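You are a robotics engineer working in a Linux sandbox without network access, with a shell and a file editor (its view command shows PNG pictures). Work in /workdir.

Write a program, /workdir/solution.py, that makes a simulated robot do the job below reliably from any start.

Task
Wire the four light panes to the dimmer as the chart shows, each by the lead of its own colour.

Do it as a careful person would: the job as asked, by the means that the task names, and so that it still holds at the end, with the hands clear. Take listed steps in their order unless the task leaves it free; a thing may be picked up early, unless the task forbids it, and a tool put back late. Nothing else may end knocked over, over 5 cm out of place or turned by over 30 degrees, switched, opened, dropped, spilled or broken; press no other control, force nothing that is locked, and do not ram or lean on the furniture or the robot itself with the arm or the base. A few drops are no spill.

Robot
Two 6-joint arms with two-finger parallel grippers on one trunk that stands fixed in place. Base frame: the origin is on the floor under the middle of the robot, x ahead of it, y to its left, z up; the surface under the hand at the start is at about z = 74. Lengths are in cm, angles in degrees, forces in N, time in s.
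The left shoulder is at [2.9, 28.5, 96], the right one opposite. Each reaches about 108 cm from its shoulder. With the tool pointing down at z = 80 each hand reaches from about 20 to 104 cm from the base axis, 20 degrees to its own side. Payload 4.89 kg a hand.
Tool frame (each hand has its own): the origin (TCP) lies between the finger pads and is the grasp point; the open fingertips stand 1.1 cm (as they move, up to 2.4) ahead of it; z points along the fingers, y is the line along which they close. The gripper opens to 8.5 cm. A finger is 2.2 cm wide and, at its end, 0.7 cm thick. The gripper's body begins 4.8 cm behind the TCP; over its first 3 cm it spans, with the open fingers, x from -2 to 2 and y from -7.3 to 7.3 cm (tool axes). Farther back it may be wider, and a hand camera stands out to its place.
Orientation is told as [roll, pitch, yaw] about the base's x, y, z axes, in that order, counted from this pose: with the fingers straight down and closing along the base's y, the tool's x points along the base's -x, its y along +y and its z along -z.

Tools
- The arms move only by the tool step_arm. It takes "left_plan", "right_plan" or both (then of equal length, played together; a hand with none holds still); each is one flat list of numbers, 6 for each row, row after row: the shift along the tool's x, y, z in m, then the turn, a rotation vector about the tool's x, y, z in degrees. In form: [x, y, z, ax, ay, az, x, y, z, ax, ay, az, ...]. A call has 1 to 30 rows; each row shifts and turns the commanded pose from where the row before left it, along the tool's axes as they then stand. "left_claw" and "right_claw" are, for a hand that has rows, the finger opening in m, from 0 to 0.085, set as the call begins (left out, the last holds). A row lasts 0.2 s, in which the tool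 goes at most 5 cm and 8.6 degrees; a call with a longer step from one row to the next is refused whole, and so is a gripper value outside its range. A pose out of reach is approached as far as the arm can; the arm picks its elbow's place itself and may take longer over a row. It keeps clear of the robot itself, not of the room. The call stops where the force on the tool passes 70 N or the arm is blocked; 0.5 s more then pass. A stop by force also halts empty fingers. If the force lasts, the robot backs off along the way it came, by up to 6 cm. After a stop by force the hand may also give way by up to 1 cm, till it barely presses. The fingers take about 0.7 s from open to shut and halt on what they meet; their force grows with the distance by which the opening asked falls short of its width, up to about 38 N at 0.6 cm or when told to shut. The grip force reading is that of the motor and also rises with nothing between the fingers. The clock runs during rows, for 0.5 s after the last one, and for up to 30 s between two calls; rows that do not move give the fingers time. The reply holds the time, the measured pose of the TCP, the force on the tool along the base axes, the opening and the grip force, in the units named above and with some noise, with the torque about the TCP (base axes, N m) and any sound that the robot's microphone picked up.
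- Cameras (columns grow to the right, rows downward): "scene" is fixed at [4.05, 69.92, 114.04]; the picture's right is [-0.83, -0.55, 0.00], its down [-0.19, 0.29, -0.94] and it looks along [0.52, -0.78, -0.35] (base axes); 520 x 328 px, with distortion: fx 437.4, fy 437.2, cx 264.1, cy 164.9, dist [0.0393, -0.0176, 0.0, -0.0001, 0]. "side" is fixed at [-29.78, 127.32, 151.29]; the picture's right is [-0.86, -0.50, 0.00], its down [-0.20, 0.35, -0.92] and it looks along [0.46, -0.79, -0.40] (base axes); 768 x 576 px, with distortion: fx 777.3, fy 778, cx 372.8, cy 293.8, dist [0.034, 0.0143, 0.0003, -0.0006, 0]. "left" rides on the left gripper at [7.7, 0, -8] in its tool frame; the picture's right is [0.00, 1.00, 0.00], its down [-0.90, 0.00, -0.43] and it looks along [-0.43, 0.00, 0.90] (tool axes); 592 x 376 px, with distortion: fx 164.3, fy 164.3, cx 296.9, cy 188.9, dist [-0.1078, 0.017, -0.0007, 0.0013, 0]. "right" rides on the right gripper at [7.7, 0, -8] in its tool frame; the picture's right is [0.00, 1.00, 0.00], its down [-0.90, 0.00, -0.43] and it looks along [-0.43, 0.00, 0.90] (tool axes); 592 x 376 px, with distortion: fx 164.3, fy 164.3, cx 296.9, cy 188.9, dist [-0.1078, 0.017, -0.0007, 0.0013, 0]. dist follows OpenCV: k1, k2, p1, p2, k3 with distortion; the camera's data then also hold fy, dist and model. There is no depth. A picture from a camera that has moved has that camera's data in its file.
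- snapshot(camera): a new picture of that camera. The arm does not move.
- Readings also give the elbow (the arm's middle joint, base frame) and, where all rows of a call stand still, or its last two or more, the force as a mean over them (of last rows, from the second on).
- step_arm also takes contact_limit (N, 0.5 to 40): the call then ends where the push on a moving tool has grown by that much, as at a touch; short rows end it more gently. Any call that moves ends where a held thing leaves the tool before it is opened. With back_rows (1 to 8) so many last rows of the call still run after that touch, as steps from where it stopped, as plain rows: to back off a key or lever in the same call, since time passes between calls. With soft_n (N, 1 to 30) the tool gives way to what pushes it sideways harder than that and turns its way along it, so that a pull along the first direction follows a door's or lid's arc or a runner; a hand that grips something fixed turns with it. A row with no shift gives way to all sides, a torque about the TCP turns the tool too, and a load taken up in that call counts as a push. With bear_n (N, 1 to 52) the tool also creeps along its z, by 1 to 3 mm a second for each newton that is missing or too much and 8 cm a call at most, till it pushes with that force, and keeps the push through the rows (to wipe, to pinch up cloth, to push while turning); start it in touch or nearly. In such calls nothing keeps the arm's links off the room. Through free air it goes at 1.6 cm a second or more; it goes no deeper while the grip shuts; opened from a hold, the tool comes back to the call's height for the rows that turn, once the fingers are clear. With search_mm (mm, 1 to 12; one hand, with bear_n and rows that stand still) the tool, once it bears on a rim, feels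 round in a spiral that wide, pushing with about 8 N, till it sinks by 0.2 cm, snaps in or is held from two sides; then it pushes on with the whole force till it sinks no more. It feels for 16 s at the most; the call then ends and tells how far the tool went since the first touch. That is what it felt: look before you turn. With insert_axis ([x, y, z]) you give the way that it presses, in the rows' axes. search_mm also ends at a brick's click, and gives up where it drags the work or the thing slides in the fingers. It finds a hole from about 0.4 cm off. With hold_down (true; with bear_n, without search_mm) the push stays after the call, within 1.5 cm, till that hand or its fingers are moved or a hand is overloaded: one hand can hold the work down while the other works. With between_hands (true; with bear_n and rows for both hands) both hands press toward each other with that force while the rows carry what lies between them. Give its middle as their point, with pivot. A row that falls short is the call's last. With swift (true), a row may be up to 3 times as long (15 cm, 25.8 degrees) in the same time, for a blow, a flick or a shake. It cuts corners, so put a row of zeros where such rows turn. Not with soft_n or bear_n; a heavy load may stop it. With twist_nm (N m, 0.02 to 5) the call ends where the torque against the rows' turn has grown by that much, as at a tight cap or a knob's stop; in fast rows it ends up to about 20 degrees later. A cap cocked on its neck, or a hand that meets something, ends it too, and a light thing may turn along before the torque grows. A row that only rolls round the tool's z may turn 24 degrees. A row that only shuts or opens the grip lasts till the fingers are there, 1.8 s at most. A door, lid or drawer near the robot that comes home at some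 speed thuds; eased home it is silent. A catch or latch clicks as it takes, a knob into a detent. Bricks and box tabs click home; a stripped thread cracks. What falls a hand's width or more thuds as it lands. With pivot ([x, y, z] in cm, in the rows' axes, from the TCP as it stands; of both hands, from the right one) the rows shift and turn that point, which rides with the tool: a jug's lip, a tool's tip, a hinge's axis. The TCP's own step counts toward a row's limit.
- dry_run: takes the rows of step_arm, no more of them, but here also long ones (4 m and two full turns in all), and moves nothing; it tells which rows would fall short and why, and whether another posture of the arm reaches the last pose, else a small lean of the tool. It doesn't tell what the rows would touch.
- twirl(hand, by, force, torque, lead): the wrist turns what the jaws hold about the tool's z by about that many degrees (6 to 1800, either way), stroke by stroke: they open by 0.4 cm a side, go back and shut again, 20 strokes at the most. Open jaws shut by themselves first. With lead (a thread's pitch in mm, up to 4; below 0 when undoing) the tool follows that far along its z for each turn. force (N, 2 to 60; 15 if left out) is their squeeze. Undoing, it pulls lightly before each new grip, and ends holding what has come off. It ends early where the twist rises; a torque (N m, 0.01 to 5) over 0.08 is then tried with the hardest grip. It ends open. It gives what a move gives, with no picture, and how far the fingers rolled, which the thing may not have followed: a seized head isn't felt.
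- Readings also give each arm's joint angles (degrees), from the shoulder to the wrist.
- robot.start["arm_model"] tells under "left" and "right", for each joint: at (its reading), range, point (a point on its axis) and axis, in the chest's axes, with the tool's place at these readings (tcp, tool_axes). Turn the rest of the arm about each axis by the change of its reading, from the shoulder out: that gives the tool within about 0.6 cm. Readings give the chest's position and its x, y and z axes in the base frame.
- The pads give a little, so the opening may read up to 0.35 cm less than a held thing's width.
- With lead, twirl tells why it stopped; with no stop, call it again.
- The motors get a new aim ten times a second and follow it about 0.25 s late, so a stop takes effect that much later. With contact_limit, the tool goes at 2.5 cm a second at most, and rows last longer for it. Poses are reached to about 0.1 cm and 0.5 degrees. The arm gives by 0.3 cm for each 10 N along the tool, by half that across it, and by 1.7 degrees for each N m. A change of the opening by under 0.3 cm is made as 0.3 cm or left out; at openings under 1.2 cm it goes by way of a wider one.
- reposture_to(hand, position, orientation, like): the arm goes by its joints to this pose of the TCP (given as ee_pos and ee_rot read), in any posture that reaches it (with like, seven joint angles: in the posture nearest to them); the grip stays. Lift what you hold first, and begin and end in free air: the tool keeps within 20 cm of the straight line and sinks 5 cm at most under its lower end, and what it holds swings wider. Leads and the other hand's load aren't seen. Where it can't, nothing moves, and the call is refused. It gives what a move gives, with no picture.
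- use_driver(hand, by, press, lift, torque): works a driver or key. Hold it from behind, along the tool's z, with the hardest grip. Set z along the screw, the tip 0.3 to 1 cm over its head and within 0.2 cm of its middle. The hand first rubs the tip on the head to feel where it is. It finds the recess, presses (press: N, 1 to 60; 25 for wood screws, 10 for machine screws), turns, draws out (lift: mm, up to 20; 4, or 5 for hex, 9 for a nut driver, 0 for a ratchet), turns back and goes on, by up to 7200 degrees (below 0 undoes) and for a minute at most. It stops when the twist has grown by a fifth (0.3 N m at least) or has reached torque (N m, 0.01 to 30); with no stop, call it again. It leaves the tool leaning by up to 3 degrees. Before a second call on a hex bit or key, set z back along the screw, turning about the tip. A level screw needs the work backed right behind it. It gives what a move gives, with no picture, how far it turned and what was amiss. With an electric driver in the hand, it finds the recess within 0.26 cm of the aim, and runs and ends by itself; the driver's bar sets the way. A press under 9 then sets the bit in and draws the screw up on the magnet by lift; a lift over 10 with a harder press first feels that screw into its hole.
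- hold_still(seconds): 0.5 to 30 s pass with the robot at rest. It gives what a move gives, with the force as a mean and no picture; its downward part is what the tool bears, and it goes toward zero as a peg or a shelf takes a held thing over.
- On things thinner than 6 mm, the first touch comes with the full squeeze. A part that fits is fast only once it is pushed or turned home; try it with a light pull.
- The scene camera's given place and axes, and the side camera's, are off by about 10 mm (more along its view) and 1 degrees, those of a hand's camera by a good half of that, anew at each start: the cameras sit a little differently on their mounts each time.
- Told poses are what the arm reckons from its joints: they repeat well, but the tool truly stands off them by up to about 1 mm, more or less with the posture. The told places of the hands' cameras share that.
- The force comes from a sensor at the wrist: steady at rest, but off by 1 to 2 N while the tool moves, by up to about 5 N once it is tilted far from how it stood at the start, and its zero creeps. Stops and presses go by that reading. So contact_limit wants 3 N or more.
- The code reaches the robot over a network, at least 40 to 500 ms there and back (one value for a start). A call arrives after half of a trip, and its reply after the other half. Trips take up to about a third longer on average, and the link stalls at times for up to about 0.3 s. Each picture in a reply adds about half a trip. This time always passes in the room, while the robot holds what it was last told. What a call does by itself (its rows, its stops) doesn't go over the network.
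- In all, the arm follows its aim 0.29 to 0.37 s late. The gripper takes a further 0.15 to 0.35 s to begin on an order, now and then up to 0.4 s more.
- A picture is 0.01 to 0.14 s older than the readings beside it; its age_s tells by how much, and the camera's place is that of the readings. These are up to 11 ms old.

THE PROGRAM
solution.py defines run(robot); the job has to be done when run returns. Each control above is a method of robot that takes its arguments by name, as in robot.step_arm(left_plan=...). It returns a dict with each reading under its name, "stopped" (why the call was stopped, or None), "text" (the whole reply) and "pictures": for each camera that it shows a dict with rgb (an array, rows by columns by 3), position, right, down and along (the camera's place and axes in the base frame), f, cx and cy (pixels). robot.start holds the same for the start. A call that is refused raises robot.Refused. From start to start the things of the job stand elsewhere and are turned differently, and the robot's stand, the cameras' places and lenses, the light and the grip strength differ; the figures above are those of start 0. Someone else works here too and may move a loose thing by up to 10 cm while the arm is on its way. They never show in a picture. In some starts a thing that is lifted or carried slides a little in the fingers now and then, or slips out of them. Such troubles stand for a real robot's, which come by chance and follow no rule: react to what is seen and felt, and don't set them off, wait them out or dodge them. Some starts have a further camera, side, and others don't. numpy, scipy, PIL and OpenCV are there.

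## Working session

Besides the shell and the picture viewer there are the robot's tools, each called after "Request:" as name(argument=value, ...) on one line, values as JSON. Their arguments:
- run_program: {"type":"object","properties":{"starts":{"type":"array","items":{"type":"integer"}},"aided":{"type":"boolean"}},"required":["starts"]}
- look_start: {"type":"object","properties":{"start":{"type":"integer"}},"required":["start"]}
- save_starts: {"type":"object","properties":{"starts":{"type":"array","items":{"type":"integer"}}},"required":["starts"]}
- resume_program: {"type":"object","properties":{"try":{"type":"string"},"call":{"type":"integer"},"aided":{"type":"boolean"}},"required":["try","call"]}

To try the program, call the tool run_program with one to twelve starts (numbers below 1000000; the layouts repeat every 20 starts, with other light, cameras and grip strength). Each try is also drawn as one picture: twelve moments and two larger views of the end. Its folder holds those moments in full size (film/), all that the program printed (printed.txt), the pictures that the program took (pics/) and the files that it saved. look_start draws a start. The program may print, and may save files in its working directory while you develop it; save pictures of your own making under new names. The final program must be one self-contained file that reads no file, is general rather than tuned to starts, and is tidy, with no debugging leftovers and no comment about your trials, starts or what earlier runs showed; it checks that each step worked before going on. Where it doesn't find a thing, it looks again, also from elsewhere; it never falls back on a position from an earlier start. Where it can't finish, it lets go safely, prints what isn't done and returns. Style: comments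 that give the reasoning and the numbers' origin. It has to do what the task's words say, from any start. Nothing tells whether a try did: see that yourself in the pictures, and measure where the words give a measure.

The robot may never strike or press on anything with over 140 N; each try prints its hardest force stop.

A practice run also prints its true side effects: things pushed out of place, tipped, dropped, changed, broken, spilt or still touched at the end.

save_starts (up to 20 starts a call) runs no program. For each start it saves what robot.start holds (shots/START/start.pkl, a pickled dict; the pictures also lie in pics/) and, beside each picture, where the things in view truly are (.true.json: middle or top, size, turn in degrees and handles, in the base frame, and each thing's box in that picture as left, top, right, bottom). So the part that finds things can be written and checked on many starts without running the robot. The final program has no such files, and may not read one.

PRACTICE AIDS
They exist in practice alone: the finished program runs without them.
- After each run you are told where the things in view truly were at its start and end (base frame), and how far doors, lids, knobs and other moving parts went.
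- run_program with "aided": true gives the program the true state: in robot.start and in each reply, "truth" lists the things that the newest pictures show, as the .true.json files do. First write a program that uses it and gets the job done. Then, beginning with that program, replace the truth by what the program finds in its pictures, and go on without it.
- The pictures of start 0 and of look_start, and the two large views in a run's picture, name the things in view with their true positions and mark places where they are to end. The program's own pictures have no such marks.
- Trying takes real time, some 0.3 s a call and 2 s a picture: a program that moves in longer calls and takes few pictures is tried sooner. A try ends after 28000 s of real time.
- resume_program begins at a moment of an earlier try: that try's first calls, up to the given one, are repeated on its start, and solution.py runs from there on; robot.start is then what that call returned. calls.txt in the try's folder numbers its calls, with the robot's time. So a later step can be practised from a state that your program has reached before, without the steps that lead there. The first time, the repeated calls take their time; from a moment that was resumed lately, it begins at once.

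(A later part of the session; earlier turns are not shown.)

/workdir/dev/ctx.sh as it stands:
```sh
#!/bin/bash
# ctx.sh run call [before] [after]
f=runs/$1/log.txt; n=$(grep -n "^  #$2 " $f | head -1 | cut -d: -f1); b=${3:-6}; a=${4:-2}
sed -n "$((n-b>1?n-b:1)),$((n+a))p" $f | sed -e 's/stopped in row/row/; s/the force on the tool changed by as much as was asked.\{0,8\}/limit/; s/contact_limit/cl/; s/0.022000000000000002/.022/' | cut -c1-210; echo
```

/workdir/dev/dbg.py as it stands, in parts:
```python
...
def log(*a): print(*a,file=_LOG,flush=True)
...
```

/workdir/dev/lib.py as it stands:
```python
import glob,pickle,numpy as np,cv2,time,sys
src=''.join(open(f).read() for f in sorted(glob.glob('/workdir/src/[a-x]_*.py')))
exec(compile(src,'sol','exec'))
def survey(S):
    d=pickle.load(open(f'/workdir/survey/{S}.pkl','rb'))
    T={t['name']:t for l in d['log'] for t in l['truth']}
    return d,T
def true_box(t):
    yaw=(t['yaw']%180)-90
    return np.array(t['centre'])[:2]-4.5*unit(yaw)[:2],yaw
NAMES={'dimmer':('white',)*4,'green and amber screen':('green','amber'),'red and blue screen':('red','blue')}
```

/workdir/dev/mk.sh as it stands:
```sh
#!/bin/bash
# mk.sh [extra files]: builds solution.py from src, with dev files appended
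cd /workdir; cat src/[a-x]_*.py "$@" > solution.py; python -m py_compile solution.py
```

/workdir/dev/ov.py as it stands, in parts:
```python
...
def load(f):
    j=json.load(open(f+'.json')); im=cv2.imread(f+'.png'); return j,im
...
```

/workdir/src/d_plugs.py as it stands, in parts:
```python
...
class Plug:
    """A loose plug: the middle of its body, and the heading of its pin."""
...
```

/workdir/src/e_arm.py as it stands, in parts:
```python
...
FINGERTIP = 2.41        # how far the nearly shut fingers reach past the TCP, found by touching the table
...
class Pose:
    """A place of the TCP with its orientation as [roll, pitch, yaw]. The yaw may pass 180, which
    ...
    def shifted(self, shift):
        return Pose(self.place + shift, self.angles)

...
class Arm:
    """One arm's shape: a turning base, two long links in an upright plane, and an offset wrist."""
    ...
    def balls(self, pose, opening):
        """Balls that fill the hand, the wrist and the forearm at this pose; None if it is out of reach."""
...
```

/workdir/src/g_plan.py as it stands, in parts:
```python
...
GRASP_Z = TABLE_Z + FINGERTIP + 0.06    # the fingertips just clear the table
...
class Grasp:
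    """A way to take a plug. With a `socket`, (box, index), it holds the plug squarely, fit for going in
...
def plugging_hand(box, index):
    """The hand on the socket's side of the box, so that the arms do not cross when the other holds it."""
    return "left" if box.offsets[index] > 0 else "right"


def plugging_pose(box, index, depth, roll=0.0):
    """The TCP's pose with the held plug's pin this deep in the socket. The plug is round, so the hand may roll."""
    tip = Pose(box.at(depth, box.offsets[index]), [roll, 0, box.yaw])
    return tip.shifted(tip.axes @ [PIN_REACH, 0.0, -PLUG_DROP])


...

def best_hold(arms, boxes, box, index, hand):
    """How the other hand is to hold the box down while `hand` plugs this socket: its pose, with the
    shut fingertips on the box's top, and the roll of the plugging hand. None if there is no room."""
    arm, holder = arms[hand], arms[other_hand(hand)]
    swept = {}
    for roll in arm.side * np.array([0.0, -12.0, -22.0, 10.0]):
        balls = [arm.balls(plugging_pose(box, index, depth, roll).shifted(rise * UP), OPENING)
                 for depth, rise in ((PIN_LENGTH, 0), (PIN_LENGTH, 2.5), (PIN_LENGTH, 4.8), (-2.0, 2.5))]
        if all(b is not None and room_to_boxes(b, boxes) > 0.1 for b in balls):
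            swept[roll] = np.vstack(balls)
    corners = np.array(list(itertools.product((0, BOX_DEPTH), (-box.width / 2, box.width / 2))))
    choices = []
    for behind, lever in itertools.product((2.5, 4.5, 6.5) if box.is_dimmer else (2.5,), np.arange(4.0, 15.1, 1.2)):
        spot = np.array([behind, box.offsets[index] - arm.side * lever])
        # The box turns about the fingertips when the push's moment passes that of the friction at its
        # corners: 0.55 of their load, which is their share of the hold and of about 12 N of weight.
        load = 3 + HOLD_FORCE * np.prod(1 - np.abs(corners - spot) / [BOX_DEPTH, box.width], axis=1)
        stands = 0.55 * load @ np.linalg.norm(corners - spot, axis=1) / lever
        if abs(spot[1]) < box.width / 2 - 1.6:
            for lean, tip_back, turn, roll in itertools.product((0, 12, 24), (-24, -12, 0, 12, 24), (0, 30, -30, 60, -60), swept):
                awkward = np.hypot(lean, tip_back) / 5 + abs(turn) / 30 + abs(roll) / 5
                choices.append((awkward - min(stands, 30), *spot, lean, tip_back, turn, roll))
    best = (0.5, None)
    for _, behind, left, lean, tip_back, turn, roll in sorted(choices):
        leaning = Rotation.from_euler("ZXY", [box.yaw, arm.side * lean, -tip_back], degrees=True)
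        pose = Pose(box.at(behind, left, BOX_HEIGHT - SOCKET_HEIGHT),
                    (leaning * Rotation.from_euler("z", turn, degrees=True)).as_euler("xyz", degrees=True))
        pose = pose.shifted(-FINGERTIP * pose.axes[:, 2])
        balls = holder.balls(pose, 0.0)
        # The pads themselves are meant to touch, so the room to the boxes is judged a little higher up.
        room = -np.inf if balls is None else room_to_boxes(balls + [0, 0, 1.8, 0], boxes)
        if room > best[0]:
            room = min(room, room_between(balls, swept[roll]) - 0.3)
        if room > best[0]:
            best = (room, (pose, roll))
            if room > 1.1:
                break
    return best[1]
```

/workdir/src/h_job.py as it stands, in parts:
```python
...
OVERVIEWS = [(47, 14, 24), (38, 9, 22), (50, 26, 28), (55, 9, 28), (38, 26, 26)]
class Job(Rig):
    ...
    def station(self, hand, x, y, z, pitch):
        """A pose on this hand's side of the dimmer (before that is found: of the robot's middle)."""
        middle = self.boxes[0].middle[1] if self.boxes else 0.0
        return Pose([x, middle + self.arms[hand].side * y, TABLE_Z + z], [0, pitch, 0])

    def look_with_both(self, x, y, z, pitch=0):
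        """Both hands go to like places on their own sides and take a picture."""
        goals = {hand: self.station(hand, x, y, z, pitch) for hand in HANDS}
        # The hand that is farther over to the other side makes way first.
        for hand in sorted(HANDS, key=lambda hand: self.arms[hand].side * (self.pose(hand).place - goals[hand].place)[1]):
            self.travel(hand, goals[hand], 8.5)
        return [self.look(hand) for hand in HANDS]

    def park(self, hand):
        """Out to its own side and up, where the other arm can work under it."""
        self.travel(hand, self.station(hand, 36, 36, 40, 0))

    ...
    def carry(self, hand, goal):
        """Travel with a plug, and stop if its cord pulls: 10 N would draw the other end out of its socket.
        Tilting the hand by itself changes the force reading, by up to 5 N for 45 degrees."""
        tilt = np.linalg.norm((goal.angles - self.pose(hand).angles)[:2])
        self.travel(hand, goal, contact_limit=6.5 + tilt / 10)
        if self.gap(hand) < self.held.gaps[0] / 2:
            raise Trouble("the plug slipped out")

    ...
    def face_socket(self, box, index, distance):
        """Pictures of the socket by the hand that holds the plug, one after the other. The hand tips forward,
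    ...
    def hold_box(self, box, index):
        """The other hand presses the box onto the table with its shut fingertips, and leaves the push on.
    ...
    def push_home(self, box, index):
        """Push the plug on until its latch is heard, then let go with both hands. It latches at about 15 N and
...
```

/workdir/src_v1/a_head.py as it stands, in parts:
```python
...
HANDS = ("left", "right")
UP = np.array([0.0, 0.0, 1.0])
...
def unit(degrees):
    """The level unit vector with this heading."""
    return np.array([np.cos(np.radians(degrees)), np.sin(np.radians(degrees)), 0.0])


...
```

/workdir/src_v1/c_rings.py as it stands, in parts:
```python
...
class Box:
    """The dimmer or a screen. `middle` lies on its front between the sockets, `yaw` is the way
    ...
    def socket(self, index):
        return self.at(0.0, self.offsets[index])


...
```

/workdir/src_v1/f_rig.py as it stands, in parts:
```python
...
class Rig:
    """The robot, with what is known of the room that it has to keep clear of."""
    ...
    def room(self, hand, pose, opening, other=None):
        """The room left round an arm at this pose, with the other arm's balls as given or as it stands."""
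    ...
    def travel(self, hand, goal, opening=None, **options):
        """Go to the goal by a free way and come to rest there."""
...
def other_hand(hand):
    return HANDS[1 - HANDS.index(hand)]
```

View /workdir/runs/011_start0/film.png

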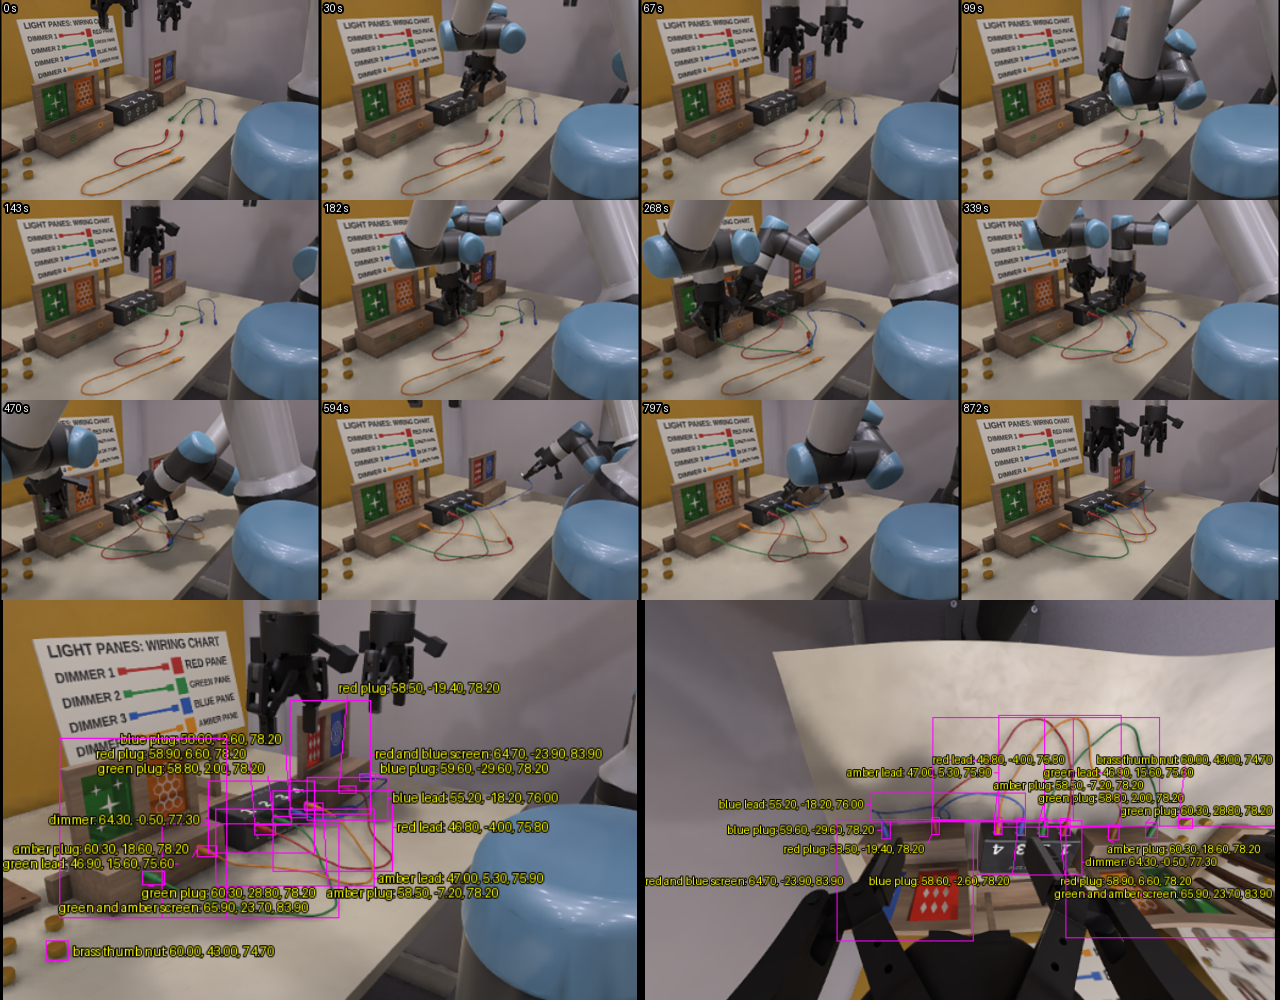

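```bash
cd /workdir/dev && cat > t8.py <<'E'
from lib import *
C=pickle.load(open('cal.pkl','rb'))
import inspect
s=open('/workdir/src/g_plan.py').read()
s=s[s.index('def best_hold'):].replace('best = (0.5, None)','best = (-9, None)').replace('return best[1]','return best,list(swept)')
s=s.replace('(0, 12, 24), (-24, -12, 0, 12, 24), (0, 30, -30, 60, -60)','(0, 12, 24), (-36,-24, -12, 0, 12, 24,36), (0, 30, -30, 60, -60,90,-90)').replace('-12.0, -22.0, 10.0','-12.0,-18, -24.0, -30,10.0')
exec(s)
for S in (9,16,7,14,18,2,1,5):
    d,T=survey(S); M,bs=C[S]; boxes=[Box(*b) for b in bs]; t0=time.time()
    arms={h:Arm(h,d['start']) for h in HANDS}; s=f'{S:2d} {boxes[0].middle.round(0)} {boxes[0].yaw:.0f}'
    b=boxes[0]
    for i in (1,2):
      for full in (1,):
        for bb in boxes: bb.plugged={k:'red' for k in range(len(bb.kinds)) if full and not(bb is b and k==i)}
        hand=plugging_hand(b,i)
        (room,ps),sw=best_hold(arms,boxes,b,i,hand)
        p,roll=ps; tip=p.place+FINGERTIP*p.axes[:,2]-b.socket(i)
        s+=f' | {room:.2f} {tip@unit(b.yaw):.0f}:{abs(tip@unit(b.yaw+90)):.0f}/{p.angles[0]:.0f},{p.angles[1]:.0f},{p.angles[2]-b.yaw:.0f}R{roll:.0f} {np.array(sw)}'
    print(s,round(time.time()-t0),flush=True)
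E
python t8.py
```

```text
 9 [55. -0. 78.] -1 | 0.81 3:8/-36,-24,90R-18 [  0. -12. -18.  10.] | 1.25 4:8/-12,-12,3R18 [ -0.  12.  18. -10.] 7
16 [59.  1. 78.] 3 | 0.81 3:8/-36,-24,90R-18 [  0. -12. -18.  10.] | 1.39 4:9/0,0,0R18 [ -0.  12.  18. -10.] 6
 7 [55. -1. 78.] -5 | 0.94 2:10/-36,-12,90R-18 [  0. -12. -18.  10.] | 1.49 5:6/-12,0,0R18 [ -0.  12.  18. -10.] 6
14 [60. -0. 78.] 3 | 0.98 5:4/24,0,0R-18 [  0. -12. -18.  10.] | 1.39 5:9/0,0,0R18 [ -0.  12.  18. -10.] 6
18 [55.  1. 78.] -10 | 1.39 5:9/0,0,0R-18 [  0. -12. -18.  10.] | 1.38 4:4/-24,0,0R18 [ -0.  12.  18. -10.] 2
 2 [53.  1. 78.] -2 | 1.39 5:9/0,0,-0R-18 [  0. -12. -18.  10.] | 1.57 5:4/-24,0,-0R18 [ -0.  12.  18. -10.] 3
 1 [55. -0. 78.] 1 | 1.27 2:8/40,-15,-43R-18 [  0. -12. -18.  10.] | 1.18 3:8/-11,-32,-22R18 [ -0.  12.  18. -10.] 8
 5 [56.  0. 78.] 0 | 1.17 4:4/24,0,-0R-18 [  0. -12. -18.  10.] | 1.39 4:9/0,0,0R18 [ -0.  12.  18. -10.] 3
```

```bash
cd /workdir && python - <<'E'
import re
p='src/g_plan.py'; s=open(p).read()
s=s.replace('[0.0, -12.0, -22.0, 10.0]','[0.0, -12.0, -18.0, 10.0]')
s=s.replace('''            for lean, tip_back, turn, roll in itertools.product((0, 12, 24), (-24, -12, 0, 12, 24), (0, 30, -30, 60, -60), swept):
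''','''            for lean, tip_back, turn, roll in itertools.product((0, 12, 24), range(-36, 37, 12), range(-90, 91, 30), swept):
''')
s=s.replace('best = (0.5, None)','best = (0.2, None)')
open(p,'w').write(s)
E
dev/mk.sh dev/dbg.py
```

```text
(no output)
```

Request:
run_program(starts=[1,2,3,5,6,7])

```text
start 1: the program ran to its end; ended at 1010 s after 402 calls; force stops 0; side effects: none; picture: runs/015_start1/film.png
truly, at the start (base frame, cm): green lead middle [42.3, -21.2, 74.3]; green plug middle [45.2, -7.3, 74.5], turned 158.0 degrees; green plug middle [50.0, -8.4, 74.5], turned -15.0 degrees; amber lead middle [25.0, 18.3, 74.1]; amber plug middle [29.0, 4.3, 74.5], turned -155.0 degrees; amber plug middle [33.3, 6.4, 74.5], turned -155.0 degrees; red lead middle [44.5, 23.8, 74.2]; red plug middle [43.1, 9.3, 74.5], turned 18.0 degrees; red plug middle [47.9, 9.6, 74.5], turned 9.0 degrees; blue lead middle [38.0, -16.1, 74.3]; blue plug middle [35.1, -1.9, 74.5], turned -178.0 degrees; blue plug middle [39.8, -1.6, 74.5], turned -177.0 degrees; red and blue screen middle [58.4, -23.3, 83.9], turned -85.0 degrees; green and amber screen middle [60.1, 23.0, 83.9], turned -95.0 degrees; brass thumb nut middle [60.5, 40.0, 74.7], turned 90.0 degrees; dimmer middle [59.9, -0.2, 77.3], turned -89.0 degrees
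truly, at the end (base frame, cm): green lead middle [40.3, -9.8, 74.6]; green plug middle [43.4, 4.2, 74.8], turned -47.0 degrees; green plug middle [41.5, 2.2, 74.5], turned 170.0 degrees; amber lead middle [28.4, 20.3, 74.2]; amber plug middle [27.8, 3.8, 74.6], turned -165.0 degrees; amber plug middle [44.9, 16.7, 74.5], turned -99.0 degrees; red lead middle [33.9, -3.0, 74.9]; red plug middle [31.7, -21.2, 74.6], turned -116.0 degrees; red plug middle [54.2, 6.4, 78.2], turned 95.0 degrees; blue lead middle [38.9, -18.6, 75.0]; blue plug middle [34.9, -1.6, 74.6], turned 1.0 degrees; blue plug middle [44.2, -30.1, 74.6], turned 47.0 degrees; red and blue screen middle [58.4, -23.3, 83.9], turned -85.0 degrees; brass thumb nut middle [55.0, 43.0, 74.7], turned 90.0 degrees; green and amber screen middle [60.1, 23.0, 83.9], turned -95.0 degrees
#52 hold_box: the right hand has no free way
#111 hold_box: the right hand has no free way
#134 hold_box: the right hand has no free way
#157 hold_box: the right hand has no free way
#210 push_home: the plug did not latch
#234 hold_box: the left hand has no free way
#257 hold_box: the left hand has no free way
#280 hold_box: the left hand has no free way
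#303 hold_box: the right hand has no free way
#326 hold_box: the left hand has no free way
#349 hold_box: the left hand has no free way
#372 hold_box: the right hand has no free way
#395 hold_box: the right hand has no free way
Giving up: the right hand has no free way
Not done: the green lead in dimmer socket 2; the blue lead in dimmer socket 3; the amber lead in dimmer socket 4; the red lead in its pane's socket; the blue lead in its pane's socket; the green lead in its pane's socket; the amber lead in its pane's socket.
calls 402 real 1123

start 2: the program ran to its end; ended at 1045 s after 465 calls; force stops 0; side effects: none; picture: runs/015_start2/film.png
truly, at the start (base frame, cm): green lead middle [43.0, -26.3, 74.3]; green plug middle [46.3, -12.1, 74.5], turned 158.0 degrees; green plug middle [50.7, -13.9, 74.5], turned 156.0 degrees; amber lead middle [37.0, 20.1, 74.3]; amber plug middle [28.5, 8.0, 74.5], turned 155.0 degrees; amber plug middle [33.2, 6.2, 74.5], turned 159.0 degrees; red lead middle [42.8, 15.1, 74.2]; red plug middle [40.5, 0.8, 74.5], turned 4.0 degrees; red plug middle [45.3, 0.7, 74.5], turned 10.0 degrees; blue lead middle [39.9, -23.7, 74.3]; blue plug middle [29.9, -13.0, 74.5], turned 34.0 degrees; blue plug middle [34.0, -10.4, 74.5], turned 34.0 degrees; green and amber screen middle [56.0, 24.8, 83.9], turned -100.0 degrees; red and blue screen middle [61.0, -24.0, 83.9], turned -90.0 degrees; brass thumb nut middle [60.5, 40.0, 74.7], turned 90.0 degrees; wiring chart middle [77.0, 8.6, 91.3], turned -91.0 degrees
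truly, at the end (base frame, cm): green lead middle [36.9, 13.9, 75.7]; green plug middle [40.5, 28.1, 74.6], turned -78.0 degrees; green plug middle [51.9, 3.1, 78.2], turned -90.0 degrees; amber lead middle [36.1, 4.8, 75.2]; amber plug middle [51.6, -6.1, 78.2], turned -94.0 degrees; amber plug middle [40.5, 3.7, 74.6], turned 11.0 degrees; red lead middle [35.7, 3.8, 75.3]; red plug middle [34.6, -16.6, 74.6], turned -158.0 degrees; red plug middle [52.0, 7.7, 78.2], turned -108.0 degrees; blue lead middle [38.6, -13.2, 75.6]; blue plug middle [51.8, -1.5, 78.2], turned 86.0 degrees; blue plug middle [40.4, -28.2, 74.6], turned 85.0 degrees; green and amber screen middle [56.0, 24.8, 83.9], turned -100.0 degrees; brass thumb nut middle [55.0, 43.0, 74.7], turned 90.0 degrees; red and blue screen middle [61.0, -24.0, 83.9], turned -90.0 degrees; grooved post middle [58.2, 58.0, 81.5], turned 0.0 degrees
#87 hold_box: the right hand has no free way
#147 hold_box: the right hand has no free way
#170 hold_box: the right hand has no free way
#229 hold_box: the right hand has no free way
#252 hold_box: the left hand has no free way
#275 hold_box: the left hand has no free way
#298 hold_box: the left hand has no free way
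#321 hold_box: the right hand has no free way
#378 take: the fingers did not get down to the plug
#397 hold_box: the right hand has no free way
#417 take: the fingers did not get down to the plug
#435 hold_box: the right hand has no free way
#458 hold_box: the left hand has no free way
Giving up: the left hand has no free way
Not done: the red lead in its pane's socket; the blue lead in its pane's socket; the green lead in its pane's socket; the amber lead in its pane's socket.
calls 465 real 1255

start 3: the program ran to its end; ended at 906 s after 425 calls; force stops 1, the hardest at 70 N; side effects: none; picture: runs/015_start3/film.png
truly, at the start (base frame, cm): green lead middle [41.9, -18.9, 74.2]; green plug middle [40.2, -4.4, 74.5], turned 143.0 degrees; green plug middle [45.0, -4.6, 74.5], turned 2.0 degrees; amber lead middle [38.5, 22.4, 74.3]; amber plug middle [31.2, 9.6, 74.5], turned 151.0 degrees; amber plug middle [36.2, 8.2, 74.5], turned 162.0 degrees; red lead middle [46.1, 24.7, 74.2]; red plug middle [43.2, 10.6, 74.5], turned 3.0 degrees; red plug middle [47.9, 10.2, 74.5], turned 2.0 degrees; blue lead middle [31.6, -25.6, 74.2]; blue plug middle [31.0, -11.1, 74.5], turned 144.0 degrees; blue plug middle [35.8, -11.7, 74.5], turned -4.0 degrees; green and amber screen middle [57.7, 23.8, 83.9], turned -96.0 degrees; red and blue screen middle [58.2, -24.3, 83.9], turned -88.0 degrees; brass thumb nut middle [60.5, 40.0, 74.7], turned 90.0 degrees; dimmer middle [58.5, -0.4, 77.3], turned -92.0 degrees
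truly, at the end (base frame, cm): green lead middle [34.3, 0.1, 75.0]; green plug middle [37.4, 12.5, 74.6], turned -60.0 degrees; green plug middle [53.0, 2.0, 78.2], turned -91.0 degrees; amber lead middle [35.4, 2.3, 75.2]; amber plug middle [52.7, -7.1, 78.2], turned -94.0 degrees; amber plug middle [42.8, 18.2, 74.5], turned -59.0 degrees; red lead middle [36.8, -9.3, 75.1]; red plug middle [33.8, -33.5, 74.6], turned -166.0 degrees; red plug middle [53.2, 6.6, 78.2], turned 89.0 degrees; blue lead middle [26.4, -28.2, 74.2]; blue plug middle [30.4, -12.1, 74.6], turned -9.0 degrees; blue plug middle [42.1, -28.2, 74.6], turned -115.0 degrees; green and amber screen middle [57.7, 23.8, 83.9], turned -96.0 degrees; red and blue screen middle [58.2, -24.3, 83.9], turned -88.0 degrees; brass thumb nut middle [55.0, 43.0, 74.7], turned 90.0 degrees
#125 hold_box: the right hand has no free way
#148 hold_box: the right hand has no free way
#171 hold_box: the right hand has no free way
#194 hold_box: the left hand has no free way
#217 hold_box: the left hand has no free way
#240 hold_box: the left hand has no free way
#263 hold_box: the left hand has no free way
#286 hold_box: the left hand has no free way
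#309 hold_box: the left hand has no free way
#323 take: the left hand has no free way
#378 hold_box: the left hand has no free way
#400 take: the fingers shut to 0.32 cm, which is not the plug's width
#418 hold_box: the left hand has no free way
Giving up: the left hand has no free way
Not done: the blue lead in dimmer socket 3; the red lead in its pane's socket; the blue lead in its pane's socket; the green lead in its pane's socket; the amber lead in its pane's socket.
calls 425 real 1045

start 5: the program ran to its end; ended at 914 s after 390 calls; force stops 0; side effects: none; picture: runs/015_start5/film.png
truly, at the start (base frame, cm): green lead middle [45.7, -25.3, 74.2]; green plug middle [38.9, -13.3, 74.5], turned -164.0 degrees; green plug middle [42.8, -10.6, 74.5], turned 36.0 degrees; amber lead middle [41.0, 15.0, 74.2]; amber plug middle [31.6, 3.9, 74.5], turned -18.0 degrees; amber plug middle [35.7, 1.5, 74.5], turned -26.0 degrees; red lead middle [52.3, 21.6, 74.2]; red plug middle [49.2, 7.3, 74.5], turned 47.0 degrees; red plug middle [54.0, 7.1, 74.5], turned 0.0 degrees; blue lead middle [23.8, -25.9, 73.9]; blue plug middle [25.8, -11.5, 74.5], turned -18.0 degrees; blue plug middle [30.4, -13.0, 74.5], turned -18.0 degrees; green and amber screen middle [56.1, 24.9, 84.0], turned -67.0 degrees; red and blue screen middle [58.4, -23.4, 83.9], turned -88.0 degrees; dimmer middle [61.0, 0.0, 77.3], turned -90.0 degrees; brass thumb nut middle [60.5, 40.0, 74.7], turned 90.0 degrees
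truly, at the end (base frame, cm): green lead middle [34.9, 12.9, 75.2]; green plug middle [28.1, 17.0, 74.7], turned 78.0 degrees; green plug middle [55.3, 2.3, 78.2], turned -89.0 degrees; amber lead middle [35.4, 17.5, 74.3]; amber plug middle [30.0, 4.5, 74.6], turned -114.0 degrees; amber plug middle [45.8, 11.6, 74.6], turned -78.0 degrees; red lead middle [39.8, -0.2, 74.8]; red plug middle [37.9, -16.2, 74.6], turned -89.0 degrees; red plug middle [41.5, 6.9, 74.6], turned -128.0 degrees; blue lead middle [26.1, -29.2, 74.1]; blue plug middle [26.0, -11.5, 74.6], turned -13.0 degrees; blue plug middle [43.9, -29.5, 74.5], turned -87.0 degrees; green and amber screen middle [55.8, 24.9, 83.9], turned -67.0 degrees; red and blue screen middle [58.4, -23.4, 83.9], turned -88.0 degrees; brass thumb nut middle [55.0, 43.0, 74.7], turned 90.0 degrees
#52 hold_box: the right hand has no free way
#94 hold_box: the right hand has no free way
#152 hold_box: the left hand has no free way
#175 hold_box: the left hand has no free way
#198 hold_box: the left hand has no free way
#222 hold_box: the right hand has no free way
#245 hold_box: the right hand has no free way
#268 hold_box: the right hand has no free way
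#291 hold_box: the left hand has no free way
#314 hold_box: the left hand has no free way
#337 hold_box: the left hand has no free way
#360 hold_box: the right hand has no free way
#383 hold_box: the right hand has no free way
Giving up: the right hand has no free way
Not done: the red lead in dimmer socket 1; the blue lead in dimmer socket 3; the amber lead in dimmer socket 4; the red lead in its pane's socket; the blue lead in its pane's socket; the green lead in its pane's socket; the amber lead in its pane's socket.
calls 390 real 965

start 6: the program ran to its end; ended at 1344 s after 569 calls; force stops 0; side effects: none; picture: runs/015_start6/film.png
truly, at the start (base frame, cm): green lead middle [48.5, -19.1, 74.3]; green plug middle [47.3, -5.6, 74.6], turned -109.0 degrees; green plug middle [52.1, -4.2, 74.6], turned -178.0 degrees; amber lead middle [36.8, 27.0, 74.2]; amber plug middle [34.6, 12.6, 74.5], turned 14.0 degrees; amber plug middle [39.4, 12.6, 74.5], turned 5.0 degrees; red lead middle [48.0, 26.5, 74.2]; red plug middle [45.5, 12.1, 74.5], turned 13.0 degrees; red plug middle [50.3, 12.1, 74.5], turned 5.0 degrees; blue lead middle [48.9, -7.6, 74.2]; blue plug middle [38.4, 2.5, 74.5], turned 37.0 degrees; blue plug middle [42.3, 5.4, 74.5], turned 42.0 degrees; red and blue screen middle [61.6, -23.9, 83.9], turned -98.0 degrees; green and amber screen middle [63.4, 24.4, 83.9], turned -103.0 degrees; dimmer middle [62.2, 0.2, 77.3], turned -95.0 degrees; brass thumb nut middle [65.5, 40.0, 74.7], turned 90.0 degrees
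truly, at the end (base frame, cm): green lead middle [43.4, 13.3, 75.4]; green plug middle [48.8, 29.9, 74.6], turned 117.0 degrees; green plug middle [57.1, 3.1, 78.2], turned 85.0 degrees; amber lead middle [36.7, 7.4, 73.5]; amber plug middle [25.1, 14.1, 58.6], turned -172.0 degrees; amber plug middle [56.2, -6.0, 78.2], turned -97.0 degrees; red lead middle [40.4, 0.8, 75.1]; red plug middle [46.2, -16.8, 74.6], turned -137.0 degrees; red plug middle [57.6, 7.7, 78.2], turned 85.0 degrees; blue lead middle [49.6, -7.0, 74.2]; blue plug middle [40.8, 4.8, 74.5], turned -157.0 degrees; blue plug middle [42.6, 5.0, 74.6], turned 64.0 degrees; red and blue screen middle [61.6, -23.9, 83.9], turned -98.0 degrees
#89 hold_box: the right hand has no free way
#112 hold_box: the right hand has no free way
#135 hold_box: the right hand has no free way
#316 hold_box: the right hand has no free way
#339 hold_box: the right hand has no free way
#381 hold_box: the right hand has no free way
#404 hold_box: the right hand has no free way
#428 hold_box: the right hand has no free way
#451 hold_box: the right hand has no free way
#469 take: the fingers did not get down to the plug
#507 hold_box: the right hand has no free way
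#549 hold_box: the right hand has no free way
#567 take: the fingers did not get down to the plug
Giving up: the fingers did not get down to the plug
Not done: the blue lead in dimmer socket 3; the red lead in its pane's socket; the blue lead in its pane's socket; the green lead in its pane's socket; the amber lead in its pane's socket.
calls 569 real 1503

start 7: the program ran to its end; ended at 934 s after 362 calls; force stops 0; side effects: none; picture: runs/015_start7/film.png
truly, at the start (base frame, cm): green lead middle [35.0, -25.4, 74.3]; green plug middle [39.4, -11.8, 74.5], turned 160.0 degrees; green plug middle [43.9, -13.5, 74.5], turned 145.0 degrees; amber lead middle [25.5, 28.4, 74.2]; amber plug middle [28.0, 14.0, 74.5], turned -161.0 degrees; amber plug middle [32.5, 15.7, 74.5], turned -161.0 degrees; red lead middle [52.7, 18.1, 74.2]; red plug middle [46.5, 5.0, 74.5], turned -2.0 degrees; red plug middle [51.1, 3.6, 74.5], turned -12.0 degrees; blue lead middle [33.3, -18.5, 74.2]; blue plug middle [30.8, -3.6, 74.5], turned 175.0 degrees; blue plug middle [35.5, -4.7, 74.5], turned 0.0 degrees; green and amber screen middle [57.0, 22.8, 84.0], turned -79.0 degrees; red and blue screen middle [53.1, -23.7, 83.9], turned -91.0 degrees; wiring chart middle [78.8, -8.1, 91.3], turned -79.0 degrees; dimmer middle [59.2, -1.0, 77.3], turned -95.0 degrees
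truly, at the end (base frame, cm): green lead middle [35.7, 10.1, 74.7]; green plug middle [40.9, 26.1, 74.6], turned -78.0 degrees; green plug middle [53.8, 1.9, 78.2], turned -96.0 degrees; amber lead middle [34.4, 25.2, 74.2]; amber plug middle [27.1, 12.9, 74.6], turned 171.0 degrees; amber plug middle [44.3, 11.7, 74.6], turned -128.0 degrees; red lead middle [44.9, 11.2, 74.4]; red plug middle [29.8, 12.1, 74.6], turned -175.0 degrees; red plug middle [47.9, 3.9, 74.6], turned -41.0 degrees; blue lead middle [23.0, -19.5, 73.7]; blue plug middle [30.8, -4.6, 74.6], turned -35.0 degrees; blue plug middle [38.3, -26.4, 74.5], turned -114.0 degrees; red and blue screen middle [53.1, -23.7, 83.9], turned -91.0 degrees; green and amber screen middle [56.9, 22.9, 84.0], turned -78.0 degrees; brass thumb nut middle [55.0, 43.0, 74.7], turned 90.0 degrees
#52 hold_box: the right hand has no free way
#104 take: something is in the way of the fingers
#122 hold_box: the right hand has no free way
#145 hold_box: the left hand has no free way
#168 hold_box: the left hand has no free way
#191 hold_box: the left hand has no free way
#214 hold_box: the left hand has no free way
#237 hold_box: the right hand has no free way
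#260 hold_box: the right hand has no free way
#283 hold_box: the right hand has no free way
#306 hold_box: the left hand has no free way
#327 carry: the left hand did not arrive: row 2 (left hand): limit
#327 carry: the left hand has no free way
#345 take: the fingers shut to 0.24 cm, which is not the plug's width
#360 take: the fingers shut to 0.24 cm, which is not the plug's width
Giving up: the fingers shut to 0.24 cm, which is not the plug's width
Not done: the red lead in dimmer socket 1; the blue lead in dimmer socket 3; the amber lead in dimmer socket 4; the red lead in its pane's socket; the blue lead in its pane's socket; the green lead in its pane's socket; the amber lead in its pane's socket.
calls 362 real 902
```

```bash
cd /workdir; dev/ctx.sh 015_start1 52 14 12; dev/ctx.sh 015_start2 147 8 2;  dev/ctx.sh 015_start1 210 24 6
```

```text
< choose Grasp(left green [49.88,-8.74] h68 s0.98 to=('white', 1) [49.78,-8.97,76.47] [0,0,68] o2.2) 
> take (Grasp(left green [49.88,-8.74] h68 s0.98 to=('white', 1) [49.78,-8.97,76.47] [0,0,68] o2.2))
  #43 t85/62 R 10r [35.93,-36.21,114.08] [-0.1,0.0,0.0] F[1.0,1.0,0.0] g8.52  
  #44 t88/64 L 11r [49.77,-8.92,84.94] [-0.3,0.0,67.4] F[-0.1,-0.1,0.3] g2.16 {'left_claw': 0.022} 
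  #45 snap left
< aim Grasp(left green [50.02,-8.63] h69 s0.95 to=('white', 1) [49.93,-8.87,76.47] [0,0,69] o2.2) 
  #46 t91/66 L 3r [49.90,-8.92,80.42] [0.3,-0.3,68.8] F[0.6,-0.3,-0.4] g2.16 {'cl': 6} 
  #47 snap left
< aim Grasp(left green [50.04,-8.59] h69 s0.93 to=('white', 1) [49.95,-8.82,76.47] [0,0,69] o2.2) 
  #48 t94/68 L 2r [49.96,-8.84,77.28] [0.2,0.1,69.2] F[1.0,0.6,0.4] g2.16 {'cl': 6} 
  #49 t96/69 L 5r [49.95,-8.77,76.51] [-0.2,0.5,69.2] F[0.3,0.1,0.6] g2.16 {'cl': 4} 
  #50 t98/70 L 1r [49.93,-8.78,76.50] [-0.3,0.2,69.2] F[0.2,-0.3,0.0] g1.08 {'left_claw': 0.0} 
> plug_in (Box(white [55.41,-0.24,78.25] 1.3 []) 1)
  #51 t108/85 L 18r [44.96,4.31,90.47] [0.2,-30.1,1.2] F[-2.5,2.4,0.5] g1.08 {'cl': 9.52} 
  #52 snap left
< follow_box True Box(white [55.46,-0.25,78.29] 1.0 [])
> hold_box (Box(white [55.46,-0.25,78.29] 1.0 []) 1)
! TROUBLE in hold_box : the right hand has no free way
! TROUBLE in plug_in : the right hand has no free way
  #53 t114/93 R 3r [35.99,-36.29,113.97] [-0.1,0.1,0.0] F[0.5,0.9,0.6] g8.52  
> put_down ()
  #54 t123/104 L 7r [44.77,4.52,77.65] [-0.1,0.0,1.2] F[0.9,0.3,-0.2] g1.08 {'cl': 9.51} 
  #55 t125/107 L 6r [44.84,4.52,76.55] [-0.1,0.1,1.2] F[0.2,0.1,0.7] g1.08 {'cl': 4} 
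  #56 t126/108 L 1r [44.83,4.52,76.54] [-0.1,0.0,1.2] F[0.4,0.0,0.6] g2.16 {'left_claw': 0.022} 
  #57 t128/109 L 1r [44.76,4.55,80.55] [-0.1,0.0,1.2] F[1.3,0.9,-0.3] g2.16  
> look_over ((47 14 24))
  #58 t130/111 L 10r [39.55,13.71,91.05] [0.2,-39.8,-0.2] F[-3.1,3.8,-0.3] g8.47 {'left_claw': 0.085} 

  #141 t296/312 L 3r [40.60,1.15,80.48] [0.2,-0.3,-90.3] F[1.0,0.7,0.8] g2.23 {'cl': 6} 
  #142 snap left
< aim Grasp(left red [40.62,0.90] h-90 s0.97 to=('red', 0) [40.62,1.15,76.47] [0,0,-90] o2.2) 
  #143 t299/313 L 2r [40.61,1.15,77.28] [-0.1,0.1,-89.8] F[0.6,1.2,0.7] g2.23 {'cl': 6} 
  #144 t300/313 L 5r [40.62,1.14,76.53] [-0.1,0.2,-90.3] F[0.4,1.4,0.6] g2.23 {'cl': 4} 
  #145 t302/315 L 1r [40.62,1.14,76.52] [-0.1,0.2,-90.3] F[0.5,1.5,0.5] g1.07 {'left_claw': 0.0} 
> plug_in (Box(red [56.39,-24.02,78.25] -0.2 []) 0)
  #146 t314/344 L 21r [46.12,-16.30,90.54] [-0.3,-30.4,0.2] F[1.4,1.0,-1.9] g1.07 {'cl': 9.52} 
  #147 snap left
< follow_box True Box(red [56.54,-24.02,78.27] -0.1 [])
> hold_box (Box(red [56.54,-24.02,78.27] -0.1 []) 0)

  #187 t460/494 R 9r [51.68,-3.19,80.04] [18.2,-0.1,0.9] F[0.3,-0.2,0.3] g1.08 {'cl': 9.99} 
  #188 t462/496 R 1r [51.96,-3.13,80.12] [18.2,-0.1,0.9] F[0.1,0.5,0.2] g1.08 {'cl': 12} 
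  #189 t465/505 R 13r [53.35,-3.19,80.04] [17.4,0.2,1.2] F[-5.7,-3.5,0.0] g1.08 {'cl': 11} 
> push_home (Box(white [55.38,-0.21,78.24] 1.1 [0]) 2)
  #190 t466/506 R 2r [53.41,-3.17,80.01] [17.4,0.2,1.2] F[-8.1,-4.6,1.1] g1.08  
  #191 t468/508 R 2r [53.51,-3.17,80.04] [17.4,0.4,1.3] F[-11.6,-4.4,2.3] g1.08  
  #192 t469/510 R 2r [53.55,-3.17,80.04] [17.5,0.6,1.4] F[-13.1,-4.2,2.4] g1.08  
  #193 t471/512 R 2r [53.67,-3.20,80.03] [17.5,0.7,1.4] F[-13.7,-3.1,2.1] g1.08  
  #194 t472/513 R 2r [53.69,-3.20,80.03] [17.5,0.8,1.4] F[-20.0,-4.3,4.1] g1.08  
  #195 t474/517 R 7r [53.31,-3.17,80.00] [17.5,-0.1,1.1] F[3.2,-2.4,-1.8] g1.08  
  #196 t476/519 R 2r [53.31,-3.18,80.01] [17.5,0.1,1.2] F[-0.7,-2.8,-1.2] g1.08  
  #197 t477/520 R 2r [53.34,-3.18,80.01] [17.6,0.2,1.3] F[-3.8,-2.4,-0.5] g1.08  
  #198 t478/522 R 2r [53.39,-3.17,80.00] [17.5,0.3,1.3] F[-6.4,-3.6,0.0] g1.08  
  #199 t480/524 R 2r [53.45,-3.17,80.03] [17.4,0.4,1.2] F[-9.4,-5.4,1.1] g1.08  
  #200 t481/526 R 2r [53.54,-3.19,79.99] [17.5,0.5,1.3] F[-11.7,-4.4,1.9] g1.08  
  #201 t482/528 R 2r [53.61,-3.17,80.01] [17.4,0.7,1.3] F[-14.9,-5.7,2.9] g1.08  
  #202 t484/530 R 2r [53.71,-3.16,80.03] [17.5,0.7,1.4] F[-16.9,-5.0,2.9] g1.08  
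  #203 t485/532 R 2r [53.73,-3.16,80.03] [17.5,0.8,1.4] F[-19.6,-5.3,3.6] g1.08  
  #204 t487/534 R 2r [53.78,-3.16,79.98] [17.5,1.0,1.5] F[-22.4,-4.0,3.5] g1.08  
  #205 t488/536 R 2r [53.94,-3.17,79.93] [17.5,1.1,1.5] F[-23.8,-4.6,1.8] g1.08  
  #206 t489/538 R 2r [54.04,-3.18,79.93] [17.4,1.3,1.6] F[-24.3,-5.7,2.0] g1.08  
  #207 t491/540 R 2r [54.25,-3.23,79.95] [17.3,1.3,1.6] F[-24.0,-7.4,2.4] g1.08  
  #208 t492/542 R 2r [54.37,-3.24,79.93] [17.3,1.4,1.6] F[-25.7,-6.9,2.2] g1.08  
  #209 t493/545 R 2r [54.55,-3.28,79.93] [17.3,1.4,1.8] F[-25.3,-9.0,2.8] g1.08  
  #210 t497/555 R 15r [52.44,-3.10,79.95] [17.7,-0.1,1.3] F[0.5,0.1,0.3] g1.08  
! TROUBLE in push_home : the plug did not latch
! TROUBLE in plug_in : the plug did not latch
  #211 t499/558 L 3r [56.81,5.94,85.60] [-11.4,-31.6,-20.5] F[-1.3,2.0,0.3] g0.0  
  #212 t503/566 L 14r [35.98,35.79,113.92] [-0.2,-0.4,0.0] F[1.0,0.5,0.6] g0.0  
> put_down ()
  #213 t515/593 R 8r [44.16,-4.78,77.75] [0.0,0.3,1.2] F[0.3,0.7,0.5] g1.08 {'cl': 8.26} 
```

```bash
cd /workdir && cat > dev/push.py <<'E'
import re,sys,glob,numpy as np
for f in sorted(sum((glob.glob(f'/workdir/runs/{a}*/log.txt') for a in sys.argv[1:]),[])):
    L=open(f).read().splitlines()
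    for k,l in enumerate(L):
        m=re.match(r'> push_home \(Box\((\w+) \[(.*?)\] (\S+) \[.*?\]\) (\d)',l)
        if not m: continue
        mid=np.array(eval(m[2])); yaw=np.radians(float(m[3])); u=np.array([np.cos(yaw),np.sin(yaw),0]); v=np.array([-u[1],u[0],0])
        j=k-1; n=0
        while not L[j].startswith('> find_hole') and j>k-60: n+="'cl': 11" in L[j]; j-=1
        s=''
        for q in L[k-1:k]+L[k+1:k+40]:
            g=re.match(r'  #(\d+) \S+ (\w) \d+r \[(.*?)\] \[(.*?)\] F\[(.*?)\] g(\S+)(.*)',q)
            if not g or 'claw' in q: break
            p=np.array(eval(g[3])); F=np.array(eval(g[5])); r=eval(g[4])
            s+=f' {(p-mid)@u+2.95:.2f}:{-F@u:.0f}/{F@v:.0f}/{F[2]:.0f}'+('*SNAP' if 'snap' in g[7] else '')+('*POP' if 'pop' in g[7] else '')+('*STOP' if 'STOP' in g[7] else '')
            c=g[1]
        print(f.split('/')[-2],c,m[1],m[4],f'n{n} R{r[0]:.0f}',s)
E
python dev/push.py 015
```

```text
015_start1 89 white 0 n1 R-12  0.76:4/-2/-3 0.83:7/-0/-1 0.90:9/-1/-1 1.00:11/-1/-1 1.28:8/1/0*SNAP
015_start1 210 white 2 n1 R18  0.86:6/-3/0 0.92:8/-4/1 1.02:12/-4/2 1.06:13/-4/2 1.18:14/-3/2 1.20:20/-4/4 0.82:-3/-2/-2 0.82:1/-3/-1 0.85:4/-2/-0 0.90:6/-3/0 0.96:10/-5/1 1.05:12/-4/2 1.12:15/-5/3 1.22:17/-5/3 1.24:20/-5/4 1.29:22/-4/4 1.45:24/-4/2 1.55:24/-5/2 1.76:24/-7/2 1.88:26/-6/2 2.06:25/-9/3 -0.04:-1/0/0
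015_start2 65 white 1 n1 R-18  0.71:5/1/-2 0.76:8/1/-1 0.87:11/2/-0 0.94:13/2/0 1.23:9/2/-1*SNAP
015_start2 125 white 0 n1 R-0  0.84:3/-2/-0 0.94:5/-3/2 1.04:7/-0/4 1.09:9/-2/4 1.18:13/-1/4 1.47:8/-0/2*SNAP
015_start2 207 white 2 n1 R18  0.95:3/5/-2 0.99:5/4/-1 1.07:7/2/-0 1.13:10/4/-0 1.20:13/2/3 1.56:8/3/1*SNAP
015_start2 358 white 3 n1 R12  0.86:3/3/-2 0.95:5/3/-1 1.01:8/3/0 1.11:10/3/1 1.15:13/3/1 1.49:9/4/0*SNAP
015_start3 67 white 0 n1 R-12  0.76:3/2/-1 0.89:6/2/-1 0.97:9/2/-0 1.03:12/1/0 1.13:15/3/1 1.17:17/4/1 1.55:9/3/-0*SNAP
015_start3 103 white 1 n1 R-18  0.74:4/2/-2 0.80:6/1/-2 0.89:10/2/1 0.93:13/1/1 0.98:15/1/2 1.40:10/2/0*SNAP
015_start3 356 white 3 n1 R12  0.90:3/-0/-1 0.97:6/-2/0 1.06:8/-1/0 1.13:12/-2/1 1.18:14/-3/2 1.55:8/-0/1*SNAP
015_start5 130 white 1 n1 R-18  0.91:6/0/-2 0.98:9/-1/-2 1.03:11/1/-1 1.12:14/-0/-0 1.49:9/-1/-2*SNAP
015_start6 67 white 0 n1 R-12  0.83:4/-2/-4 0.94:6/-3/-3 1.01:8/-3/-3 1.10:11/-1/-2 1.18:13/-1/-1 1.24:16/-2/0 1.63:11/-1/-1*SNAP
015_start6 192 white 3 n1 R12  0.93:4/-1/-2 0.98:5/-1/-2 1.08:9/-2/-1 1.11:11/-3/-0 1.21:14/-2/1 1.26:16/-2/2 1.65:10/-2/0*SNAP
015_start6 275 white 1 n1 R-18  0.83:9/-1/2 0.85:14/-1/4 0.91:17/1/5 0.96:20/1/5 0.39:1/-2/1 0.41:4/-2/2 0.54:5/-0/2 0.74:4/-1/2 0.84:5/-0/3 0.84:10/-1/4 0.86:16/-1/5 0.92:19/0/6 0.97:23/-0/7 1.14:22/2/6 1.62:11/-2/2*SNAP
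015_start7 88 white 1 n1 R-18  0.84:5/0/-0 0.92:9/-1/-1 1.02:11/1/-1 1.08:15/0/2 1.43:10/1/-0*SNAP
```

```bash
cd /workdir && python - <<'E'
p='src/g_plan.py'; s=open(p).read()
s=s.replace('[0.0, -12.0, -18.0, 10.0]','[0.0, -12.0, 10.0]')
open(p,'w').write(s)
p='src/h_job.py'; s=open(p).read()
s=s.replace('''        """Out to its own side and up, where the other arm can work under it."""
        self.travel(hand, self.station(hand, 36, 36, 40, 0))''','''        """Out to its own side and up, where the other arm can work under it; shut, as it takes least room so."""
        self.travel(hand, self.station(hand, 36, 36, 40, 0), 0.0)''')
open(p,'w').write(s)
E
cd dev; cat > mock.py <<'E'
from lib import *
C=pickle.load(open('/workdir/dev/cal.pkl','rb'))
class Mock(Job):
    """kinematic stand-in: moves always succeed"""
    def __init__(s,start):
        class R: pass
        r=R(); r.start=start; super().__init__(r)
        s.P={h:Rig.pose(s,h) for h in HANDS}; s.G={h:8.5 for h in HANDS}; s.minroom=9; s.trace=[]
    def pose(s,h): return s.P[h]
    def gap(s,h): return s.G[h]
    def force(s,h): return np.array([0,0,45.])
    def heard(s,x): return x=='snap'
    def look(s,h): return None
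    def move(s,routes,opening=None,step=4,rest=0,**o):
        for h,r in routes.items():
            if opening is not None: s.G[h]=opening
            if r: s.P[h]=r[-1]; s.trace.append((h,len(r)))
        if o.get('contact_limit')==4 and s.holder==h: s.P[h]=s.P[h].shifted(.6*UP); return 'touch'
if __name__=='__main__':
  for S in map(int,sys.argv[1:]) if sys.argv[1:] else range(20):
    d,T=survey(S); M,bs=C[S]; t0=time.time(); out=f'{S:2d}'
    J=Mock(d['start']); J.boxes=boxes=[Box(*b) for b in bs]
    for b in boxes:
        for i in range(len(b.kinds)):
            for bb in boxes: bb.plugged={k:'red' for k in range(len(bb.kinds)) if not(bb is b and k==i)}
            hand=plugging_hand(b,i); st='over'
            try:
                J.P={h:J.station(h,47,14,24,0) for h in HANDS}; J.G={h:8.5 for h in HANDS}; J.holder=None
                st='park'; J.park(other_hand(hand))
                J.P[hand]=Pose([40,0,GRASP_Z],[0,0,-80]); J.G[hand]=1.08; J.held=Grasp(Plug('red',np.zeros(3),0,1),hand,J.P[hand])
                st='face26'; next(J.face_socket(b,i,26.0))
                st='hold'; roll=J.hold_box(b,i); hp=J.P[other_hand(hand)]; n=J.trace[-3][1]
                st='face19'; next(J.face_socket(b,i,19.5))
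                st='carry'; J.carry(hand,plugging_pose(b,i,-.8,roll))
                J.P[hand]=plugging_pose(b,i,1.4,roll); r=J.room(hand,J.P[hand],1.1,J.arms[other_hand(hand)].balls(hp,0)); 
                st='push'; J.push_home(b,i)
                st='after'; J.look_with_both(boxes[0].middle[0]-16,14,17,-40); J.look_with_both(*OVERVIEWS[0])
                out+=f' ok{n}'+('R' if roll else '')
            except (Trouble,StopIteration) as e: out+=f' [{b.kinds[0]}{i} {st} {e}]'
    print(out,round(time.time()-t0),flush=True)
E
(python mock.py 0 1 2 3 4 5 6 7 8 9 > /tmp/m1 & python mock.py 10 11 12 13 14 15 16 17 18 19 > /tmp/m2; wait); cat /tmp/m1 /tmp/m2
```

```text
 0 ok2R ok2R ok2R ok2R ok2 ok2 ok2 ok2 9
 1 ok4R ok2R ok2R ok2 ok2 ok2 ok2 ok2 13
 2 ok2 ok2R ok2R ok2R ok2 ok2 ok2 ok2 8
 3 ok2R ok2R ok2R ok2R ok2 ok2 ok2 ok2 11
 4 ok2R ok4R ok2R ok2R ok2 ok2 ok2 ok2 9
 5 ok4R ok2R ok2R ok2 ok2 ok2 ok2 ok2 8
 6 ok2R ok2R ok2R ok2R ok2 ok2 ok2 ok2 8
 7 ok4R [white1 carry the left hand has no free way] ok4R ok2 ok2 ok2 ok2 ok2 9
 8 ok2R ok2R ok4R ok2R [green0 hold the right hand has no free way] ok2 ok2 ok2 5
 9 ok4R [white1 carry the left hand has no free way] ok2R ok2 ok2 ok2 ok2 ok2 12
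10 ok2R ok2R ok2R ok2R ok2 ok2 ok2 ok2 5
11 ok2R ok2R ok2R ok2R ok2 ok2 ok2 ok2 9
12 ok2R ok2R ok2R ok2R ok2 ok2 ok2 ok2 5
13 [white0 after the right hand has no free way] [white1 after the right hand has no free way] [white2 after the right hand has no free way] [white3 after the right hand has no free way] [green0 after the right hand has no free way] [green1 after the right hand has no free way] [red0 after the right hand has no free way] [red1 after the right hand has no free way] 8
14 ok4R [white1 carry the left hand has no free way] ok2R ok2 ok2 ok2 ok2 ok2 8
15 ok2R ok2R ok2R ok2R ok2 ok2 ok2 ok2 8
16 ok4R [white1 carry the left hand has no free way] ok2R ok2 ok2 ok2 ok2 ok2 9
17 ok2R ok4R ok2R ok2R [green0 hold the right hand has no free way] ok2 ok2 ok2 6
18 ok2 ok2R [white2 carry the right hand has no free way] ok4R [green0 hold the right hand has no free way] ok2 ok2 ok2 8
19 ok2R ok2R ok2R ok2R ok2 ok2 ok2 ok2 10
```

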